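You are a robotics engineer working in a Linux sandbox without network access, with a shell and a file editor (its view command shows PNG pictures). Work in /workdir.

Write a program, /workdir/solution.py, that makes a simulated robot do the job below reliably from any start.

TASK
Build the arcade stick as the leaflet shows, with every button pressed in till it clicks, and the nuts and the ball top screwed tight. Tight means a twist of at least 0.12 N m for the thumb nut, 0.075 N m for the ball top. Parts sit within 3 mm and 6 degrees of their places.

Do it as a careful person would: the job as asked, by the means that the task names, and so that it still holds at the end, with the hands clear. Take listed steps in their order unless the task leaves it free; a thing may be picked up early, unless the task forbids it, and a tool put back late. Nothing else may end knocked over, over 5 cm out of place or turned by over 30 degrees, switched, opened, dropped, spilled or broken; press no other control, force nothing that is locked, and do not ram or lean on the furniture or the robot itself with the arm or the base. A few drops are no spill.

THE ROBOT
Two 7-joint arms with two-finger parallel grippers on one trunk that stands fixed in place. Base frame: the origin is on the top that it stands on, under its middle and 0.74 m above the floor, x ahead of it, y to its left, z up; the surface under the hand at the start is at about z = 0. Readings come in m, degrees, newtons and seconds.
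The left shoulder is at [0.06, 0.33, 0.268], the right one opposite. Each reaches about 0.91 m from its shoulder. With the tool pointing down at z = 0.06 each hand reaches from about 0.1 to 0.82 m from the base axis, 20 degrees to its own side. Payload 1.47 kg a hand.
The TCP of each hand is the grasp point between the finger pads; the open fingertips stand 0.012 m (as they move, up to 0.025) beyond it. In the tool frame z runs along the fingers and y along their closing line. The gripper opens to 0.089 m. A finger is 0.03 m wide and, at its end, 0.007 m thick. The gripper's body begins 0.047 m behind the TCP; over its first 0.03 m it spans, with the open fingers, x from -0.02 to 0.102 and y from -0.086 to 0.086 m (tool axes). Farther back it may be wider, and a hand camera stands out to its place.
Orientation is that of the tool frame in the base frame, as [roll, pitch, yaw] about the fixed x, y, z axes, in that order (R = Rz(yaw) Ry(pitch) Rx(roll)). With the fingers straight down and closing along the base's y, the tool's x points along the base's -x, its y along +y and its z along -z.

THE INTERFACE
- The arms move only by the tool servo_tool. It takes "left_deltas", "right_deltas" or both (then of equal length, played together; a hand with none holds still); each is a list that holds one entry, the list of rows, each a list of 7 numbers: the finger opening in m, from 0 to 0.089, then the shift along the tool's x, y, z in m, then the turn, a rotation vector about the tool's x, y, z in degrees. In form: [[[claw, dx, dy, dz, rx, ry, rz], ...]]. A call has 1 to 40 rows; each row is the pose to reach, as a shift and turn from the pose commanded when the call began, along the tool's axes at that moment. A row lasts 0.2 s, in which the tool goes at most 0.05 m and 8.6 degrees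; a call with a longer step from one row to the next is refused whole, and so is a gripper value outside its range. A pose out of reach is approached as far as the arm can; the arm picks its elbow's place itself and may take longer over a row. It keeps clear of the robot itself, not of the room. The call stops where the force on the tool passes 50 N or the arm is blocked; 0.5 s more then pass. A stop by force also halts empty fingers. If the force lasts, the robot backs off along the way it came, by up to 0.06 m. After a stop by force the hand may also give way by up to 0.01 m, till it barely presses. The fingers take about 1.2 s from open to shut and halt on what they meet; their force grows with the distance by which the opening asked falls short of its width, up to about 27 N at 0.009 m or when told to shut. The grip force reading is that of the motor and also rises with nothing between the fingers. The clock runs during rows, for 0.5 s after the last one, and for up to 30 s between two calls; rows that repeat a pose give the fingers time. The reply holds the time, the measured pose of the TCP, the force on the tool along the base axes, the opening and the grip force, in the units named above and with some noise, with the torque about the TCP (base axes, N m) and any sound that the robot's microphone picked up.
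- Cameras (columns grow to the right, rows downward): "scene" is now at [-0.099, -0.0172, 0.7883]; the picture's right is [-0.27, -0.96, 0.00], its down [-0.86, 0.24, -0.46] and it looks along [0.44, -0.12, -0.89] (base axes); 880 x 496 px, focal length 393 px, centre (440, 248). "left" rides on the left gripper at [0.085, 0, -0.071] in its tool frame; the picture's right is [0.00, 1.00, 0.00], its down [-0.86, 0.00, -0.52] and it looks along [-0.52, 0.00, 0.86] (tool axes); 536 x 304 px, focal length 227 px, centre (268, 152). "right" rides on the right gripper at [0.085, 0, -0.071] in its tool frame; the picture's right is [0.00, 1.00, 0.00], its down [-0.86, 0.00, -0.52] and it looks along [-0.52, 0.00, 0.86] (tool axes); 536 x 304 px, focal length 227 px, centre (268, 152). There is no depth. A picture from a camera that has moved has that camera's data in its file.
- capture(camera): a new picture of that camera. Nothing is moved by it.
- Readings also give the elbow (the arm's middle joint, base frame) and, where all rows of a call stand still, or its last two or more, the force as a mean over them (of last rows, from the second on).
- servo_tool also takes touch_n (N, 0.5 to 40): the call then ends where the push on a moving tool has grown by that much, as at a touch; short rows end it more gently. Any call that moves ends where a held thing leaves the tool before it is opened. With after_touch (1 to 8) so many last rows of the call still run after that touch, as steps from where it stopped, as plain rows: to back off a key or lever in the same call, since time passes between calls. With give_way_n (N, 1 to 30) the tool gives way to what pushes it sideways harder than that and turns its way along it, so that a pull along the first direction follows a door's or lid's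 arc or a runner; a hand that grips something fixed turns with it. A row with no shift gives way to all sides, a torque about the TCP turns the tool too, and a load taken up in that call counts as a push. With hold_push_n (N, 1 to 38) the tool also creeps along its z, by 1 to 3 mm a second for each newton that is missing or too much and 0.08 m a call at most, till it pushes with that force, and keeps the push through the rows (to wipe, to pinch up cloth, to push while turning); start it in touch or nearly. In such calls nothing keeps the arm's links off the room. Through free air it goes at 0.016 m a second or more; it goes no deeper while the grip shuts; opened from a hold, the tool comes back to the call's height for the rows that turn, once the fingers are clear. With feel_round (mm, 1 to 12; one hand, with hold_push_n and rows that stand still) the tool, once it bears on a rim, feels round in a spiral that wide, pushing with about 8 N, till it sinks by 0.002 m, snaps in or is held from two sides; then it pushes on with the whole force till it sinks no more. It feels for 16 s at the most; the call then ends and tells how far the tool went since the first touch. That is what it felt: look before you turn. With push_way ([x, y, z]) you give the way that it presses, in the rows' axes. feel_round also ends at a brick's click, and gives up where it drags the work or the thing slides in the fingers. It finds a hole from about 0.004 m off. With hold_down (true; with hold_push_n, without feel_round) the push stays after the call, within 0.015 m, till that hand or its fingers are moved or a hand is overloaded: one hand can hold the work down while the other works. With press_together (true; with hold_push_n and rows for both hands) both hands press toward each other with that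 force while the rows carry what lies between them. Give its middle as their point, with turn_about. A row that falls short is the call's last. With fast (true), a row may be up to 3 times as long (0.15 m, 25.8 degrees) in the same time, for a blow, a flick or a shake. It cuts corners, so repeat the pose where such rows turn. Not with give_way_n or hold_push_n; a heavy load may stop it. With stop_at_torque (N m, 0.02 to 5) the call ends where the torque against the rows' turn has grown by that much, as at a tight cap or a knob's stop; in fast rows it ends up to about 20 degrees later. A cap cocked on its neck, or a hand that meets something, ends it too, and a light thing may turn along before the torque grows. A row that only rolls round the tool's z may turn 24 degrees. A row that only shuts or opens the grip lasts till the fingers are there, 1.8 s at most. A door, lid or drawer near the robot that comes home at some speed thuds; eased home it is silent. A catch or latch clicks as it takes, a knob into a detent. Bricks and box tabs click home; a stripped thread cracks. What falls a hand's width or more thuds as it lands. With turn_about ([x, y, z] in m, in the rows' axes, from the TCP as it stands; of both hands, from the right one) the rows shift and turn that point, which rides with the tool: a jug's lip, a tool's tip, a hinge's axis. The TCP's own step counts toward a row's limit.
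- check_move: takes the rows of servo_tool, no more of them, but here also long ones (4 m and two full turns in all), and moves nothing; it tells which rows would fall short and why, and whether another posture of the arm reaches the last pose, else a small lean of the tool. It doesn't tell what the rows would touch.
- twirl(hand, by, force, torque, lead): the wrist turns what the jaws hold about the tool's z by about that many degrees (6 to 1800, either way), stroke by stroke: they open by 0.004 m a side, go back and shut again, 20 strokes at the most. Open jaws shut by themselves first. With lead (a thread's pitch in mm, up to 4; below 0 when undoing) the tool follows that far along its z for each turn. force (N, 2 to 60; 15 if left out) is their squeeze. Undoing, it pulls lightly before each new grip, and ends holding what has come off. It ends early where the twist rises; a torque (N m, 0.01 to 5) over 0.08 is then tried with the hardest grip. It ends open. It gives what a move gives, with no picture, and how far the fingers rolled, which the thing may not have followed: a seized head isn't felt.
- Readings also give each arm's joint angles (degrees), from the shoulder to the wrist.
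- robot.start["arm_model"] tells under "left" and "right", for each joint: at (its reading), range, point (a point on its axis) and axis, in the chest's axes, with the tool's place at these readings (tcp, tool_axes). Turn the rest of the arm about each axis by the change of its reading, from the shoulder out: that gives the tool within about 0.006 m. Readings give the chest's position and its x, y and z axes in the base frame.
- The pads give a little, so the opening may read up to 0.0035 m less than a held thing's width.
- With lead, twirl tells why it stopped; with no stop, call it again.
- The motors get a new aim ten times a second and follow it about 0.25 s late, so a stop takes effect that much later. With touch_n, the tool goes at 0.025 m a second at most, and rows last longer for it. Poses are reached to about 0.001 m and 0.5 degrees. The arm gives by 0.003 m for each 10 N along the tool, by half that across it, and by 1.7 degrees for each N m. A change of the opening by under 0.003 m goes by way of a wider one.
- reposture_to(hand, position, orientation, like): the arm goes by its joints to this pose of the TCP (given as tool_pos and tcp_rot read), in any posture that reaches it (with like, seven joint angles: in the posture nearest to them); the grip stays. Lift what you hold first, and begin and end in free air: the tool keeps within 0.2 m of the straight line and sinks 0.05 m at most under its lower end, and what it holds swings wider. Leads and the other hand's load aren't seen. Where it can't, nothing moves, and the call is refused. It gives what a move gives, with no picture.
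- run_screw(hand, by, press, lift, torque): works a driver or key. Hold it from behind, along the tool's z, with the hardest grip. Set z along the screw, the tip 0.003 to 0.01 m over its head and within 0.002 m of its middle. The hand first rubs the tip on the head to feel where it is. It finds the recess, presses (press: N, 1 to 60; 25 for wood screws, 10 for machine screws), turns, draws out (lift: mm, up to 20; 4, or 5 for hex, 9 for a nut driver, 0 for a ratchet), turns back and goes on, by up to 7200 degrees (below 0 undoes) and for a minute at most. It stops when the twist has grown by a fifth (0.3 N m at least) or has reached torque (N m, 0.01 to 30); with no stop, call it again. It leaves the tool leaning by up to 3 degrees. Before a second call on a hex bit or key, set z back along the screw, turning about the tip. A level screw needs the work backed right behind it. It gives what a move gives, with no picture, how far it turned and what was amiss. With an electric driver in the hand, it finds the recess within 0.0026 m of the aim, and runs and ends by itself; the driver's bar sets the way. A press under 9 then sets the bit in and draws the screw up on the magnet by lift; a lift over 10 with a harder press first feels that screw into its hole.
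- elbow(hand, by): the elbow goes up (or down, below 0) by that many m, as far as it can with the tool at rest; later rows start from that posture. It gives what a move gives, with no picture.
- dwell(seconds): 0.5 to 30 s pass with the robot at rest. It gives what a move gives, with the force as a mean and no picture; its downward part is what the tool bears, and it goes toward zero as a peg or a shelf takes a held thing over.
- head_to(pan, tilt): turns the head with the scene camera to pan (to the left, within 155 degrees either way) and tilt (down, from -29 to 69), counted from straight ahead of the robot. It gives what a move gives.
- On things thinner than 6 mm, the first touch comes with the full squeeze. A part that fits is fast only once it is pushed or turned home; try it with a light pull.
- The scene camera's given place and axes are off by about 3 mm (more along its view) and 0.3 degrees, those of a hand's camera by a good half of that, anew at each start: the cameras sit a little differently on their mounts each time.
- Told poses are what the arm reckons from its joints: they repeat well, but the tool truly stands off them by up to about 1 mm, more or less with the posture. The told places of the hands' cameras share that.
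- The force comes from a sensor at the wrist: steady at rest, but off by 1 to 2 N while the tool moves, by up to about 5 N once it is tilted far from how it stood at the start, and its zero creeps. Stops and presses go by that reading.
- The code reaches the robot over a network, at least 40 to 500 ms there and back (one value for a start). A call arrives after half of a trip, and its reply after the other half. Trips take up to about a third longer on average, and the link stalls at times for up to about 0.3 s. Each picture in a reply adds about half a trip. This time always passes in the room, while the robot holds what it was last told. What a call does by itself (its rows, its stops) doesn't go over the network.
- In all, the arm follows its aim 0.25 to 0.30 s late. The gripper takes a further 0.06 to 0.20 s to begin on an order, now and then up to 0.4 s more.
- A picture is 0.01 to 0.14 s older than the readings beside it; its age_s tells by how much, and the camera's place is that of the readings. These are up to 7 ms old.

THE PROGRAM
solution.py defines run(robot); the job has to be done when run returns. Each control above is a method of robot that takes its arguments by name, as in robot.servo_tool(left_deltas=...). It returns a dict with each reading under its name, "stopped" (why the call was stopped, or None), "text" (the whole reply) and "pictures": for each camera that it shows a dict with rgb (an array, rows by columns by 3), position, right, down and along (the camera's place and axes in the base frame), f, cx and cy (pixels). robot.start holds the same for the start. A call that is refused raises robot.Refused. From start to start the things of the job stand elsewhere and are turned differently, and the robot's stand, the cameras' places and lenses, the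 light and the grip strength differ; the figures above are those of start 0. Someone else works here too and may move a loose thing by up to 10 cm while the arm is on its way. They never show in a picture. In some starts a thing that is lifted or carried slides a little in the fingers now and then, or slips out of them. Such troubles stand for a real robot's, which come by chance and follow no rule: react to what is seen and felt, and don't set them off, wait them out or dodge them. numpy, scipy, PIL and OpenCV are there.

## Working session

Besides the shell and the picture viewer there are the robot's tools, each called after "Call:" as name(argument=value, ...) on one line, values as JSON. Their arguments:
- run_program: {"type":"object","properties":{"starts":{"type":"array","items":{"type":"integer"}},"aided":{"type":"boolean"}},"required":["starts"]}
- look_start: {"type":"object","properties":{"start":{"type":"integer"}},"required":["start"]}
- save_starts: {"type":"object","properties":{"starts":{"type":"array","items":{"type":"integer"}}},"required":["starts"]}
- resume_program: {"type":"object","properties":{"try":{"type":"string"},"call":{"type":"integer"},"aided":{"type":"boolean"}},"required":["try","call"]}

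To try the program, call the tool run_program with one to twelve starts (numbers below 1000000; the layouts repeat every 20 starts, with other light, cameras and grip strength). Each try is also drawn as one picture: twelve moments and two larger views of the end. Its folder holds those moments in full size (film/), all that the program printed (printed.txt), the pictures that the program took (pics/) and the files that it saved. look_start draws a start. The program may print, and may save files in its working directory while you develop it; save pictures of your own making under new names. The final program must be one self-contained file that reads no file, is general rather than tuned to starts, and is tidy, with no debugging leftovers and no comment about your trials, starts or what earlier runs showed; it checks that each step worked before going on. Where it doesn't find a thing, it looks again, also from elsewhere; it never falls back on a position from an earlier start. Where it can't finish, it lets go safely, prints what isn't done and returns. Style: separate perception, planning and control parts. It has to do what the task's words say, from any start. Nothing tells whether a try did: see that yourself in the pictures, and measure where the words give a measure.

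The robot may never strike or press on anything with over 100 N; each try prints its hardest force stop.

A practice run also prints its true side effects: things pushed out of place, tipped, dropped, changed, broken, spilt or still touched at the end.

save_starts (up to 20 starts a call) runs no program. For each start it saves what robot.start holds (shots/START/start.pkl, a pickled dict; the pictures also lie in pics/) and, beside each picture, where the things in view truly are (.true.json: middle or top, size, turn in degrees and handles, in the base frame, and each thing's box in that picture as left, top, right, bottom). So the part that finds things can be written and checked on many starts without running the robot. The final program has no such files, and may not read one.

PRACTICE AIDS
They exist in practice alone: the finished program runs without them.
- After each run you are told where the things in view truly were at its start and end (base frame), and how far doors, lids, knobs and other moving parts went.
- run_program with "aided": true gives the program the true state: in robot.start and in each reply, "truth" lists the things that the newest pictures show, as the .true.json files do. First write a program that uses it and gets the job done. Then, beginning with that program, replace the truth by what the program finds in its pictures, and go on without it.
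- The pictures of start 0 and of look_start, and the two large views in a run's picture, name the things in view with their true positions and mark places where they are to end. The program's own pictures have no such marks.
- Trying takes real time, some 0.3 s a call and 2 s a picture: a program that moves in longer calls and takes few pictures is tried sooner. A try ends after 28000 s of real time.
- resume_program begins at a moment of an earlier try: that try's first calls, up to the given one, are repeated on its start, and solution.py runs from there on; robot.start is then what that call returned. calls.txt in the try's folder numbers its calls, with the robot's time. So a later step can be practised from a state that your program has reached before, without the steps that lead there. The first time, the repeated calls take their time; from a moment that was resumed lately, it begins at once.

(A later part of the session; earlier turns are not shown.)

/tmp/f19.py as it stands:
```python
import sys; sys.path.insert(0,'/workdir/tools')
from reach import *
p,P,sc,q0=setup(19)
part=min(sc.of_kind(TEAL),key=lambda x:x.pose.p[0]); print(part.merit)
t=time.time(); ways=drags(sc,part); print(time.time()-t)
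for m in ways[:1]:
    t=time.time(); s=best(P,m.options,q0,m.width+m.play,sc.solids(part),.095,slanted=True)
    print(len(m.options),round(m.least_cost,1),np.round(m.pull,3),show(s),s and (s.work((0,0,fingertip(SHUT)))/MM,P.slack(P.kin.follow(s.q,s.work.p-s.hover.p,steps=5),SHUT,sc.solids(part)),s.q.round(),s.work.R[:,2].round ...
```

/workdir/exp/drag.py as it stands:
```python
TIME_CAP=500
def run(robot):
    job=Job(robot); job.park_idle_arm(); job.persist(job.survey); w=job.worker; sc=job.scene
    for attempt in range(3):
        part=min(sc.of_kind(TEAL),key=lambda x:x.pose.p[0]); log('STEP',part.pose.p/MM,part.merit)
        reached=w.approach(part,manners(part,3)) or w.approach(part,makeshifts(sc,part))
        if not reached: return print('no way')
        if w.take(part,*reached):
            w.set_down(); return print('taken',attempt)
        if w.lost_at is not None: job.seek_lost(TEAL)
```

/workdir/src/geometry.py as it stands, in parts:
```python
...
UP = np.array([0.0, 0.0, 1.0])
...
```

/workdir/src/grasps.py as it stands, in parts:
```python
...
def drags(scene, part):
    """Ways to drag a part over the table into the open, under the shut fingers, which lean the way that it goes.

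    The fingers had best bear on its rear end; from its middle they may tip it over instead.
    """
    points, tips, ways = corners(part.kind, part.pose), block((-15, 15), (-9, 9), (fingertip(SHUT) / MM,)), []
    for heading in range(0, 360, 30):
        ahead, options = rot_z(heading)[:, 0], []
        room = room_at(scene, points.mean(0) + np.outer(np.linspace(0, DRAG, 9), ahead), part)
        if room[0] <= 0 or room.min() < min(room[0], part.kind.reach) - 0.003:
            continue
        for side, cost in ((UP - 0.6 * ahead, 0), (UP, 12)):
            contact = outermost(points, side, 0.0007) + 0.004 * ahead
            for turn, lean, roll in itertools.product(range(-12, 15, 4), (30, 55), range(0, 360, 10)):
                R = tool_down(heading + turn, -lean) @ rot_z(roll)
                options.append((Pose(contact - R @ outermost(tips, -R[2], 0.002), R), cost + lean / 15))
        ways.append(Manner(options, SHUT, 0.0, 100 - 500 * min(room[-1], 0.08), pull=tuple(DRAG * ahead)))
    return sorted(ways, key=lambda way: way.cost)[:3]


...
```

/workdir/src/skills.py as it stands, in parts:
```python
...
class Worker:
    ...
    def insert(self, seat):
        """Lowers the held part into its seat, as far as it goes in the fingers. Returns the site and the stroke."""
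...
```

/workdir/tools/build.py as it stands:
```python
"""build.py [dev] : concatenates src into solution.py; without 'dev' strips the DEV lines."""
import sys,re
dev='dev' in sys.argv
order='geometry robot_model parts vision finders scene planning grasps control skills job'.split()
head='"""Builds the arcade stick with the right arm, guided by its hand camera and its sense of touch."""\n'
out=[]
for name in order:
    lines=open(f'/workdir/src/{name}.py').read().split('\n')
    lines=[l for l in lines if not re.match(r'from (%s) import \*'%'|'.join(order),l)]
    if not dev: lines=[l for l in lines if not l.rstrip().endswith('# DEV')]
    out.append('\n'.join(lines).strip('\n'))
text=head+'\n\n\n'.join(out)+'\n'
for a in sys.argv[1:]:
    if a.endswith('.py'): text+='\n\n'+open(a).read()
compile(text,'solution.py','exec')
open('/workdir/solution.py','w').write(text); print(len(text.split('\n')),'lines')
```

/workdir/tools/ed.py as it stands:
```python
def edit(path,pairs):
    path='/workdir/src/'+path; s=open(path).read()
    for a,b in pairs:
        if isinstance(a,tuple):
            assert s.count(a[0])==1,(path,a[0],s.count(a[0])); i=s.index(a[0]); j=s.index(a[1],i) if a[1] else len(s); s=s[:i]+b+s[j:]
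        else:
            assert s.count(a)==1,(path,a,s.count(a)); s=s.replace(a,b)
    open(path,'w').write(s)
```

```bash
cd /workdir; cat > /tmp/e.py <<'E'
import sys; sys.path.insert(0,'/workdir/tools')
from ed import edit
edit('grasps.py',[
('for side, cost in ((UP - 0.6 * ahead, 0), (UP, 12)):','for side, cost in [(UP - 0.6 * ahead, 0)] + [(UP, 2.5)] * part.standing:'),
('The fingers had best bear on its rear end; from its middle they may tip it over instead.','The fingers had best bear on its rear end; from its middle they tip it over, which also brings it nearer.')])
E
python3 /tmp/e.py; python3 /tmp/f19.py | cut -c1-250; sed -i 's/range(3):/range(4):/' exp/drag.py; python3 tools/build.py dev exp/drag.py
```

```text
0.9889896899816656
0.336899995803833
1008 75.2 [0.06 0.   0.  ] 12.6 (array([  80.71, -424.1 ,   38.43]), array([1.01, 0.95, 0.89, 0.82, 0.56, 0.56]), array([  99.,   46., -107.,  156.,    9.,   91., -117.]), array([-0.81, -0.11, -0.57]), array([ 0.06,  0.96, -0.28]), [np.True_, np.True
2559 lines
```

Call:
run_program(starts=[19,59,79], aided=true)

```text
start 19: the program crashed; ended at 207 s after 83 calls; force stops 0; side effects: none; picture: runs/044_start19/film.png
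truly, at the start (base frame, m): encoder board middle [0.408, -0.062, 0.006], turned -75.0 degrees; lever unit middle [0.439, 0.048, 0.042], turned -158.0 degrees; control panel middle [0.231, 0.168, 0.014], turned -27.0 degrees; shaft sleeve middle [0.367, 0.015, 0.019], turned 13.0 degrees; dust washer middle [0.527, 0.083, 0.011], turned 105.0 degrees; thumb nut middle [0.416, -0.446, 0.008], turned -42.0 degrees; thumb nut middle [0.417, -0.175, 0.008], turned -85.0 degrees; thumb nut middle [0.3, -0.338, 0.008], turned -58.0 degrees; thumb nut middle [0.319, -0.222, 0.008], turned 158.0 degrees; orange button middle [0.021, -0.168, 0.014], turned -110.0 degrees; orange button middle [0.103, -0.069, 0.014], turned 55.0 degrees; orange button middle [0.196, -0.337, 0.014], turned 116.0 degrees; teal button middle [0.35, -0.282, 0.014], turned -153.0 degrees; white button middle [0.486, -0.271, 0.014], turned 158.0 degrees; white button middle [0.493, -0.09, 0.014], turned -56.0 degrees; white button middle [0.141, -0.284, 0.014], turned -73.0 degrees
truly, at the end (base frame, m): encoder board middle [0.408, -0.062, 0.006], turned -75.0 degrees; lever unit middle [0.439, 0.048, 0.042], turned -158.0 degrees; control panel middle [0.231, 0.168, 0.014], turned -27.0 degrees; shaft sleeve middle [0.367, 0.015, 0.019], turned 13.0 degrees; dust washer middle [0.527, 0.083, 0.011], turned 105.0 degrees; thumb nut middle [0.417, -0.175, 0.008], turned -85.0 degrees; thumb nut middle [0.3, -0.338, 0.008], turned -58.0 degrees; thumb nut middle [0.319, -0.222, 0.008], turned 158.0 degrees; orange button middle [0.021, -0.168, 0.014], turned -110.0 degrees; orange button middle [0.103, -0.069, 0.014], turned 55.0 degrees; orange button middle [0.196, -0.337, 0.014], turned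 116.0 degrees; teal button middle [0.121, -0.408, 0.019], turned 70.0 degrees; teal button middle [0.35, -0.282, 0.014], turned -153.0 degrees; white button middle [0.486, -0.271, 0.014], turned 158.0 degrees; white button middle [0.493, -0.09, 0.014], turned -56.0 degrees; white button middle [0.141, -0.284, 0.014], turned -73.0 degrees
Traceback (most recent call last):
  File "solution.py", line 2556, in run
    if w.take(part,*reached):
       ~~~~~~^^^^^^^^^^^^^^^
  File "solution.py", line 2086, in take
    if self.sink(goal, max(part.solids()[0].top - lowest_finger(goal, manner.width), 0) + 0.014, 5, site.way_up) > 0.003:
       ~~~~~~~~~^^^^^^^^^^^^^^^^^^^^^^^^^^^^^^^^^^^^^^^^^^^^^^^^^^^^^^^^^^^^^^^^^^^^^^^^^^^^^^^^^^^^^^^^^^^^^^^^
  File "solution.py", line 2045, in sink
    self.check(stopped if stopped == OUT_OF_REACH and left > 0.0035 else None)
    ~~~~~~~~~~^^^^^^^^^^^^^^^^^^^^^^^^^^^^^^^^^^^^^^^^^^^^^^^^^^^^^^^^^^^^^^^^
  File "solution.py", line 2024, in check
    raise Trouble(f'the arm was stopped: {stopped}')
<run_path>.Trouble: the arm was stopped: the place is out of reach

start 59: the program crashed; ended at 191 s after 83 calls; force stops 0; side effects: none; picture: runs/044_start59/film.png
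truly, at the start (base frame, m): encoder board middle [0.408, -0.062, 0.006], turned -75.0 degrees; lever unit middle [0.439, 0.048, 0.042], turned -158.0 degrees; control panel middle [0.231, 0.169, 0.014], turned -27.0 degrees; shaft sleeve middle [0.367, 0.015, 0.019], turned 13.0 degrees; dust washer middle [0.527, 0.083, 0.011], turned 105.0 degrees; thumb nut middle [0.416, -0.446, 0.008], turned -42.0 degrees; thumb nut middle [0.417, -0.175, 0.008], turned -85.0 degrees; thumb nut middle [0.3, -0.338, 0.008], turned -58.0 degrees; thumb nut middle [0.319, -0.222, 0.008], turned 158.0 degrees; orange button middle [0.021, -0.168, 0.014], turned -110.0 degrees; orange button middle [0.103, -0.069, 0.014], turned 55.0 degrees; teal button middle [0.269, -0.424, 0.014], turned -138.0 degrees; teal button middle [0.35, -0.282, 0.014], turned -153.0 degrees; white button middle [0.486, -0.271, 0.014], turned 158.0 degrees; white button middle [0.493, -0.09, 0.014], turned -56.0 degrees; ball top middle [0.242, -0.24, 0.016], turned 61.0 degrees
truly, at the end (base frame, m): encoder board middle [0.408, -0.062, 0.006], turned -75.0 degrees; lever unit middle [0.439, 0.048, 0.042], turned -158.0 degrees; control panel middle [0.231, 0.169, 0.014], turned -27.0 degrees; shaft sleeve middle [0.367, 0.015, 0.019], turned 13.0 degrees; dust washer middle [0.527, 0.083, 0.011], turned 105.0 degrees; thumb nut middle [0.417, -0.175, 0.008], turned -85.0 degrees; thumb nut middle [0.3, -0.338, 0.008], turned -58.0 degrees; thumb nut middle [0.319, -0.222, 0.008], turned 158.0 degrees; orange button middle [0.021, -0.168, 0.014], turned -110.0 degrees; orange button middle [0.103, -0.069, 0.014], turned 55.0 degrees; orange button middle [0.197, -0.406, 0.014], turned 116.0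 degrees; teal button middle [0.123, -0.407, 0.019], turned 71.0 degrees; teal button middle [0.35, -0.282, 0.014], turned -153.0 degrees; white button middle [0.486, -0.271, 0.014], turned 158.0 degrees; white button middle [0.493, -0.09, 0.014], turned -56.0 degrees; white button middle [0.141, -0.284, 0.014], turned -73.0 degrees
Traceback (most recent call last):
  File "solution.py", line 2556, in run
    if w.take(part,*reached):
       ~~~~~~^^^^^^^^^^^^^^^
  File "solution.py", line 2086, in take
    if self.sink(goal, max(part.solids()[0].top - lowest_finger(goal, manner.width), 0) + 0.014, 5, site.way_up) > 0.003:
       ~~~~~~~~~^^^^^^^^^^^^^^^^^^^^^^^^^^^^^^^^^^^^^^^^^^^^^^^^^^^^^^^^^^^^^^^^^^^^^^^^^^^^^^^^^^^^^^^^^^^^^^^^
  File "solution.py", line 2045, in sink
    self.check(stopped if stopped == OUT_OF_REACH and left > 0.0035 else None)
    ~~~~~~~~~~^^^^^^^^^^^^^^^^^^^^^^^^^^^^^^^^^^^^^^^^^^^^^^^^^^^^^^^^^^^^^^^^
  File "solution.py", line 2024, in check
    raise Trouble(f'the arm was stopped: {stopped}')
<run_path>.Trouble: the arm was stopped: the place is out of reach

start 79: the program crashed; ended at 228 s after 97 calls; force stops 0; side effects: none; picture: runs/044_start79/film.png
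truly, at the start (base frame, m): encoder board middle [0.408, -0.062, 0.006], turned -75.0 degrees; lever unit middle [0.439, 0.048, 0.042], turned -158.0 degrees; control panel middle [0.231, 0.169, 0.014], turned -27.0 degrees; shaft sleeve middle [0.367, 0.015, 0.019], turned 13.0 degrees; dust washer middle [0.527, 0.083, 0.011], turned 105.0 degrees; thumb nut middle [0.416, -0.446, 0.008], turned -42.0 degrees; thumb nut middle [0.417, -0.175, 0.008], turned -85.0 degrees; thumb nut middle [0.3, -0.338, 0.008], turned -58.0 degrees; thumb nut middle [0.319, -0.222, 0.008], turned 158.0 degrees; orange button middle [0.021, -0.168, 0.014], turned -110.0 degrees; orange button middle [0.103, -0.069, 0.014], turned 55.0 degrees; teal button middle [0.35, -0.282, 0.014], turned -153.0 degrees; white button middle [0.486, -0.271, 0.014], turned 158.0 degrees; white button middle [0.493, -0.09, 0.014], turned -56.0 degrees; white button middle [0.141, -0.284, 0.014], turned -73.0 degrees; ball top middle [0.242, -0.24, 0.016], turned 61.0 degrees
truly, at the end (base frame, m): encoder board middle [0.408, -0.062, 0.006], turned -75.0 degrees; lever unit middle [0.439, 0.048, 0.042], turned -158.0 degrees; control panel middle [0.231, 0.169, 0.014], turned -27.0 degrees; shaft sleeve middle [0.367, 0.015, 0.019], turned 13.0 degrees; dust washer middle [0.527, 0.083, 0.011], turned 105.0 degrees; thumb nut middle [0.417, -0.175, 0.008], turned -85.0 degrees; thumb nut middle [0.3, -0.338, 0.008], turned -58.0 degrees; thumb nut middle [0.319, -0.222, 0.008], turned 158.0 degrees; orange button middle [0.021, -0.168, 0.014], turned -110.0 degrees; orange button middle [0.103, -0.069, 0.014], turned 55.0 degrees; orange button middle [0.196, -0.337, 0.014], turned 116.0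 degrees; teal button middle [0.137, -0.405, 0.014], turned 60.0 degrees; teal button middle [0.35, -0.282, 0.014], turned -153.0 degrees; white button middle [0.486, -0.271, 0.014], turned 158.0 degrees; white button middle [0.493, -0.09, 0.014], turned -56.0 degrees; white button middle [0.141, -0.284, 0.014], turned -73.0 degrees
Traceback (most recent call last):
  File "solution.py", line 2556, in run
    if w.take(part,*reached):
       ~~~~~~^^^^^^^^^^^^^^^
  File "solution.py", line 2086, in take
    if self.sink(goal, max(part.solids()[0].top - lowest_finger(goal, manner.width), 0) + 0.014, 5, site.way_up) > 0.003:
       ~~~~~~~~~^^^^^^^^^^^^^^^^^^^^^^^^^^^^^^^^^^^^^^^^^^^^^^^^^^^^^^^^^^^^^^^^^^^^^^^^^^^^^^^^^^^^^^^^^^^^^^^^
  File "solution.py", line 2045, in sink
    self.check(stopped if stopped == OUT_OF_REACH and left > 0.0035 else None)
    ~~~~~~~~~~^^^^^^^^^^^^^^^^^^^^^^^^^^^^^^^^^^^^^^^^^^^^^^^^^^^^^^^^^^^^^^^^
  File "solution.py", line 2024, in check
    raise Trouble(f'the arm was stopped: {stopped}')
<run_path>.Trouble: the arm was stopped: the place is out of reach
```

```bash
cd /workdir; for s in 19 59 79; do echo "== $s"; sed -n '/^STEP/,$p' runs/044_start$s/log.txt | cut -c1-210 | grep -v "  picture\|no grasp\|strays\|fallen seen\|identify"; done
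```

```text
== 19
STEP [  82.82 -411.86    0.  ] 1.0229604663434746
 approach teal button [  82.82 -411.86    0.  ] leaning 55 12.3 0.004 0.0 0.0 [0.06 0.   0.  ]
   seen [  83.18 -411.35    0.  ] 0.0 0.9 TRUE [82, -412, 14] yaw 135.0 tilt 0 z [0.0, 0.029]
   dragged [ 60.07  -0.2  -20.08] [-0.4 -0.2  0.5] [  68.   38.  -70.  156.   17.   68. -109.]
SEEK teal button [ 143.03 -410.84] 46
    TRUE [106, -409, 16] yaw 98.0 tilt 84 z [-0.009, 0.04]
STEP [  93.74 -407.74   15.32] 2.0
 approach teal button [  93.74 -407.74   15.32] leaning 55 9.0 0.004 0.0 0.0 [0.06 0.   0.  ]
   seen [  93.02 -407.1    15.32] -2.3 2.0 TRUE [106, -409, 16] yaw 98.0 tilt 84 z [-0.009, 0.04]
   dragged [ 60.15  -0.5  -10.47] [-0.6 -0.1  0.4] [  66.   36.  -70.  153.   15.   71. -116.]
SEEK teal button [ 153.2  -407.04] 66
    TRUE [121, -408, 19] yaw 70.0 tilt 131 z [-0.008, 0.046]
STEP [ 110.   -408.35   27.42] 2.0
 approach teal button [ 110.   -408.35   27.42] leaning 53 42.0 0.0328 0.007 0.0 [0. 0. 0.]
   seen [ 109.77 -407.82   27.42] -1.1 2.0 TRUE [121, -408, 19] yaw 70.0 tilt 131 z [-0.008, 0.046]
     # 83 servo_tool 206.5 ["right hand out of reach, approached as far as the arm can: row 8 (row 8: the arm would meet the robot's body; short by 0.003 m and 0.0 degrees)"] [-0.4 -0.1  0.3]
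== 59
STEP [  82.6  -411.75    0.  ] 1.0180599946854063
 approach teal button [  82.6  -411.75    0.  ] leaning 55 12.4 0.004 0.0 0.0 [0.06 0.   0.  ]
   seen [  83.07 -411.48    0.  ] 0.0 0.92 TRUE [83, -412, 14] yaw 135.0 tilt 0 z [0.0, 0.029]
   dragged [ 60.1   -0.13 -19.98] [ 0.   0.2 -0.4] [  66.   35.  -69.  156.   14.   67. -106.]
SEEK teal button [ 142.73 -411.44] 46
    TRUE [108, -408, 16] yaw 100.0 tilt 84 z [-0.009, 0.04]
STEP [  94.94 -407.99   15.03] 2.0
 approach teal button [  94.94 -407.99   15.03] leaning 55 8.6 0.004 0.0 0.0 [0.06 0.   0.  ]
   seen [  94.68 -407.29   15.03] -2.5 2.0 TRUE [108, -408, 16] yaw 100.0 tilt 84 z [-0.009, 0.04]
   dragged [60.1   0.05 -4.56] [-0.3  0.1 -0.2] [  67.   36.  -72.  153.   14.   72. -116.]
SEEK teal button [ 154.59 -407.05] 66
    TRUE [123, -407, 19] yaw 71.0 tilt 131 z [-0.008, 0.045]
STEP [ 111.45 -406.98   27.4 ] 2.0
 approach teal button [ 111.45 -406.98   27.4 ] leaning 53 42.3 0.0328 0.007 0.0 [0. 0. 0.]
   seen [ 111.15 -406.97   27.4 ] -0.2 2.0 TRUE [123, -407, 19] yaw 71.0 tilt 131 z [-0.008, 0.045]
     # 83 servo_tool 190.6 ["right hand out of reach, approached as far as the arm can: row 9 (row 9: the arm would meet the robot's body; short by 0.006 m and 0.0 degrees)"] [-0.3  0.4  0.3]
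== 79
STEP [  84.95 -411.82    0.  ] 1.0270737862628725
 approach teal button [  84.95 -411.82    0.  ] leaning 55 12.0 0.004 0.0 0.0 [0.06 0.   0.  ]
   seen [  84.35 -410.97    0.  ] 0.0 1.02 TRUE [83, -412, 14] yaw 135.0 tilt 0 z [0.0, 0.029]
   dragged [ 60.74   0.25 -20.48] [-0.1  0.  -0.4] [  65.   35.  -68.  155.   14.   68. -106.]
SEEK teal button [ 145.13 -411.04] 46
    TRUE [108, -409, 16] yaw 99.0 tilt 84 z [-0.009, 0.04]
STEP [  96.49 -407.9    14.97] 2.0
 approach teal button [  96.49 -407.9    14.97] leaning 55 8.4 0.004 0.0 0.0 [0.06 0.   0.  ]
   seen [  95.71 -407.38   14.97] -2.8 2.0 TRUE [108, -409, 16] yaw 99.0 tilt 84 z [-0.009, 0.04]
   dragged [59.84  0.01 -9.84] [ 0.  -0.1 -0.3] [  65.   37.  -70.  152.   15.   72. -117.]
SEEK teal button [ 155.69 -407.67] 67
    TRUE [137, -407, 14] yaw 60.0 tilt 180 z [0.0, 0.029]
STEP [ 141.61 -405.42    0.  ] 2.0
 approach teal button [ 141.61 -405.42    0.  ] leaning 35 5.5 0.0328 0.008 0.0 [0. 0. 0.]
   seen [ 140.63 -404.74    0.  ] 0.0 2.0 TRUE [137, -407, 14] yaw 60.0 tilt 180 z [0.0, 0.029]
   grip 0.0292 [ 0.08  0.29 -0.2 ]
SEEK teal button [ 140.61 -404.45] 84
    TRUE [137, -405, 14] yaw 60.0 tilt 180 z [0.0, 0.029]
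STEP [ 139.26 -403.78   32.57] 2.0
 approach teal button [ 139.26 -403.78   32.57] leaning 53 32.3 0.0328 0.014 0.0 [0. 0. 0.]
   seen [ 139.66 -404.35   32.57] 0.0 2.0 TRUE [137, -405, 14] yaw 60.0 tilt 180 z [0.0, 0.029]
     # 97 servo_tool 227.9 ["right hand out of reach, approached as far as the arm can: row 11 (row 11: the arm would meet the robot's body; short by 0.003 m and 0.0 degrees)"] [0.1 0.1 0.4]
```

```bash
cd /workdir && wc -l src/*.py && ls exp tools backup
```

```text
   129 src/control.py
   267 src/finders.py
    97 src/geometry.py
   257 src/grasps.py
   225 src/job.py
    84 src/kin.py
   160 src/parts.py
   192 src/planning.py
   151 src/robot_model.py
   331 src/scene.py
   456 src/skills.py
   278 src/vision.py
  2627 total
backup:
src_0215
src_0920
src_1030
src_1120

exp:
corner.py
drag.py
drag2.py
drops.py
lift.py
probe.py
slips.py

tools:
__pycache__
alltruth.py
bench.py
build.py
bundle.py
carve.py
carve_plan.pkl
carve_run.py
common.py
crop.py
dev.py
digest.sh
dims.py
dropset.py
dropsum.py
ed.py
exp.py
fallen_bench.py
fallen_bench2.py
handy.py
lay.py
layouts.py
mont.py
overlay_arm.py
par.sh
pics.py
reach.py
seek_bench.py
seek_rank.py
st.py
story.sh
truths.py
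vis.py
```

```bash
cd /workdir && cat src/job.py
```

```text
from skills import *
# ============================================================================
# Control: the job
# ============================================================================

STEPS = ([(LEVER, LEVER_AT), (BOARD, BOARD_AT), (PANEL, (0, 0))] + [(NUT, stud) for stud in STUDS]
         + [(kind, hole) for kind, holes in ((TEAL, TEAL_HOLES), (ORANGE, ORANGE_HOLES), (WHITE, WHITE_HOLES)) for hole in holes]
         + [(SLEEVE, LEVER_AT), (WASHER, LEVER_AT), (BALL, LEVER_AT)])


class Job:
    """Surveys the table and mounts the parts in the leaflet's order."""

    IDLE_POSTURE = np.array([-25.0, -30, 0, 125, 0, 85, 0])
    ATTEMPTS = 6
    PATIENCE = 600.0

    def __init__(self, robot):
        self.link = Link(robot)
        self.arm, self.idle_arm = Arm(self.link, 'right'), Arm(self.link, 'left')
        spheres = self.arm.spheres()
        nearest_wall = min((spheres[:, 1] - spheres[:, 3]).min() - 0.005, self.arm.kin.shoulder[1] - 0.15)
        self.scene = Scene(Room(nearest_wall, [(-1.0, 1.0, 0.48)]))
        self.worker = None
        self.tried = None
        self.deadline = 0.0

    def run(self):
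        try:
            self.park_idle_arm()
            self.persist(self.survey)
            for kind, spot in STEPS:
                log('STEP', kind.name, spot, self.link.calls, self.link.reply['time'])  # DEV
                self.persist(self.mount, kind, seat_at(kind, spot))
            print('The arcade stick is built.')
        except (Trouble, self.link.robot.Refused) as trouble:
            left = ', '.join(kind.name for kind, _ in STEPS[len(self.scene.mounted):])
            print(f'Stopped because {trouble}. Not done: {left}.')
        self.withdraw()

    def persist(self, step, *arguments):
        """Runs a step; where it goes wrong, lifts the hand clear and runs it again."""
        self.deadline = self.link.reply['time'] + self.PATIENCE
        for attempt in range(self.ATTEMPTS):
            try:
                if attempt:
                    self.worker.rise_to(0.17)
                return step(*arguments)
            except (Trouble, self.link.robot.Refused) as trouble:
                log('TROUBLE', trouble, self.link.calls)  # DEV
                if attempt == self.ATTEMPTS - 1 or self.link.reply['time'] > self.deadline:
                    raise

    def mind_the_time(self):
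        if self.link.reply['time'] > self.deadline:
            raise Trouble('a step makes no headway')

    # ---- finding things ----

    def park_idle_arm(self):
        planner = Planner(self.idle_arm.kin, self.scene, np.vstack([HEAD_POLE, self.arm.spheres()]))
        for q in planner.route(self.idle_arm.q, self.IDLE_POSTURE, FULL_OPEN, self.scene.solids()) or [self.IDLE_POSTURE]:
            self.idle_arm.reposture(q)
        self.worker = Worker(self.link, self.scene, self.arm, self.idle_arm)

    def survey(self):
        """Finds the wall, the leaflets and the case, sets the camera by the panel, and maps the parts."""
        pictures = self.find_room()
        closer = list(self.sweep())
        pictures += closer
        self.scene.room.leaflets = find_leaflets(pictures, 0.45) or self.scene.room.leaflets
        self.scene.case, self.scene.loose = None, []
        panel = find_panel(pictures, least=0.2)
        if panel is None:
            raise Trouble('the panel was not found')
        self.worker.calibrate(panel.pose)
        for picture in pictures:
            picture.correct(self.worker.correction)
        case = find_case(pictures)
        if case is None:
            raise Trouble('the case was not found')
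        self.scene.case = case.pose
        self.scene.room.wall_y = find_wall(closer, self.scene.room.wall_y + 0.025) or self.scene.room.wall_y
        for picture in pictures:
            self.scene.update(picture, PANEL)
        further = self.sweep(0.05)
        while any(map(self.scene.lacking, LOOSE_KINDS)) and (picture := next(further, None)):
            self.scene.update(picture)
        log('room', self.scene.room.wall_y, np.array(self.scene.room.leaflets).tolist(), 'case', self.scene.case.p / MM, self.scene.case.yaw)  # DEV
        for kind in LOOSE_KINDS: log('  ', kind.name, kind.count, [(*(p.pose.p[:2] / MM).round().astype(int).tolist(), round(p.merit, 2)) for p in self.scene.loose if p.kind is kind])  # DEV

    def find_room(self):
        pictures, beyond = [], self.arm.kin.shoulder[1] - 0.09
        self.arm.grip(SHUT)
        for y, distance in ((-0.3, 0.45), (-0.5, 0.5)):
            pictures.append(self.worker.picture_from((0.33, y, 0), distance))
            wall = find_wall(pictures, beyond)
            if wall is not None:
                break
        self.scene.room = Room(-0.85 if wall is None else wall + 0.005, find_leaflets(pictures, 0.45) or self.scene.room.leaflets)
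        return pictures

    def look_at(self, places, opening):
        """Yields pictures from above those of these places that the arm can reach."""
        for x, y in places:
            self.mind_the_time()
            if picture := self.worker.look(views(np.array([x, y, 0]), 0.29), opening):
                yield picture

    def sweep(self, shift=0.0):
        """Yields pictures that cover the table from the wall to the far side of the kit."""
        rows = self.scene.room.wall_y + np.array([0.61, 0.375, 0.14]) + shift
        return self.look_at([(0.4 - shift, y) for y in rows] + [(0.14 + shift, y) for y in rows[::-1]], SHUT)

    def examine(self, picture, kind, near=None):
        """Looks closely at what may be a stray part of this kind in the picture; returns whether one was found."""
        fresh = (place for place in self.scene.strays(picture, kind, near) if not self.scene.is_decoy(kind, place))
        for place in itertools.islice(fresh, 2):
            if self.scene.identify(self.worker.pictures_round(place, 0.19 + kind.reach), kind, place):
                log('   ', truth(self.worker, kind, self.scene.loose[-1].pose))  # DEV
                return True
        return False

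    def seek_lost(self, kind):
        """Looks for the part round the place where it was lost."""
        near, self.worker.lost_at = self.worker.lost_at, None
        log('SEEK', kind.name, near[:2] / MM, self.link.calls)  # DEV
        for picture in self.look_at(near[:2] + [(0, 0), (0.08, -0.08), (-0.08, 0.08)], FULL_OPEN):
            if self.examine(picture, kind, near):
                return

    # ---- mounting ----

    def go_for(self, kind, reluctance):
        """Hovers over a part of this kind; where none is known or in reach, looks the table over from several places."""
        if self.worker.lost_at is not None:
            self.seek_lost(kind)
        sweeps = itertools.chain(self.sweep(0.05), self.sweep())
        out_of_reach = []
        while True:
            parts = [part for part in self.scene.candidates(kind) if part not in out_of_reach]
            sure = [part for part in parts if part.kind is kind and part.merit > 0.8]
            for part, ways in itertools.chain(((part, manners(part, reluctance)) for part in parts),
                                              ((part, makeshifts(self.scene, part)) for part in sure)):
                if reached := self.worker.approach(part, ways):
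                    return (part, *reached)
            out_of_reach += parts
            picture = next(sweeps, None)
            if picture is None:
                raise Trouble(f'no {kind.name} is to be seen within reach')
            self.scene.update(picture)
            if self.scene.lacking(kind):
                self.examine(picture, kind)

    def fetch(self, kind):
        """Ends with a part of this kind held the way it is put in."""
        reluctance = 3
        for _ in range(8):
            part, site, manner = self.go_for(kind, reluctance)
            if part.kind is not kind:
                self.scene.update(self.worker.picture())
            elif self.worker.take(part, site, manner):
                if manner.direct:
                    return
                self.worker.set_down()
                reluctance = 20
        raise Trouble(f'the {kind.name} could not be taken')

    def mount(self, kind, seat):
        """Puts a part into its seat, unless an earlier attempt left it there, makes it fast and checks it."""
        worker, clicks, pose = self.worker, self.link.clicks, None
        if self.tried is seat and worker.load is None:
            site, stroke, pose = self.revisit(kind, seat)
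        if pose is None:
            if worker.load is None:
                self.fetch(kind)
            self.tried = seat
            site, stroke = worker.insert(seat)
            pose = self.arm.pose @ worker.load.in_hand
            if kind not in THREADS:
                worker.release(0.005 if kind is BOARD else 0.007)
        if kind in THREADS:
            worker.screw(kind, pose, stroke)
        elif kind in BUTTONS:
            worker.press(pose.raised(seat.p[2] - pose.p[2]), clicks)
        worker.rise_to(site.work.p[2] + 0.04)
        picture = worker.picture()
        if kind is not PANEL:
            self.scene.track_case(picture.without(self.scene.showing(kind, seat)))
        felt_home = kind in THREADS or kind in BUTTONS
        if self.scene.locate(picture, kind, seat) is None:  # DEV
            log('   DOUBT', truth(worker, kind, self.scene.case @ seat))  # DEV
        if not felt_home and self.scene.locate(picture, kind, seat) is None:
            raise Trouble(f'the {kind.name} is not in its seat')
        self.scene.mounted.append((kind, seat))
        worker.lost_at = None
        worker.rise_to(site.hover.p[2])

    def revisit(self, kind, seat):
        """Looks whether the last attempt left the part in its seat. Returns the site, the stroke, and its pose or None."""
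        worker = self.worker
        for _ in range(2):
            site, stroke = worker.hover_over(kind, seat)
            picture = worker.picture()
            if kind is PANEL or worker.sight_case(picture.without(self.scene.showing(kind, seat))):
                break
        pose = self.scene.locate(picture, kind, seat) or self.scene.locate(picture, kind, entry_to(kind, seat))
        if pose is None:
            self.tried = None
            if worker.lost_at is None and self.scene.lacking(kind):
                worker.lose(kind, (self.scene.case @ seat).p)
        return site, stroke, pose

    def withdraw(self):
        """Leaves the hand empty and high above the work."""
        try:
            if self.worker.load is not None:
                self.worker.set_down()
            self.worker.rise_to(0.2)
        except (Trouble, self.link.robot.Refused) as trouble:
            print(f'The hand could not withdraw: {trouble}.')


def run(robot):
    Job(robot).run()
```

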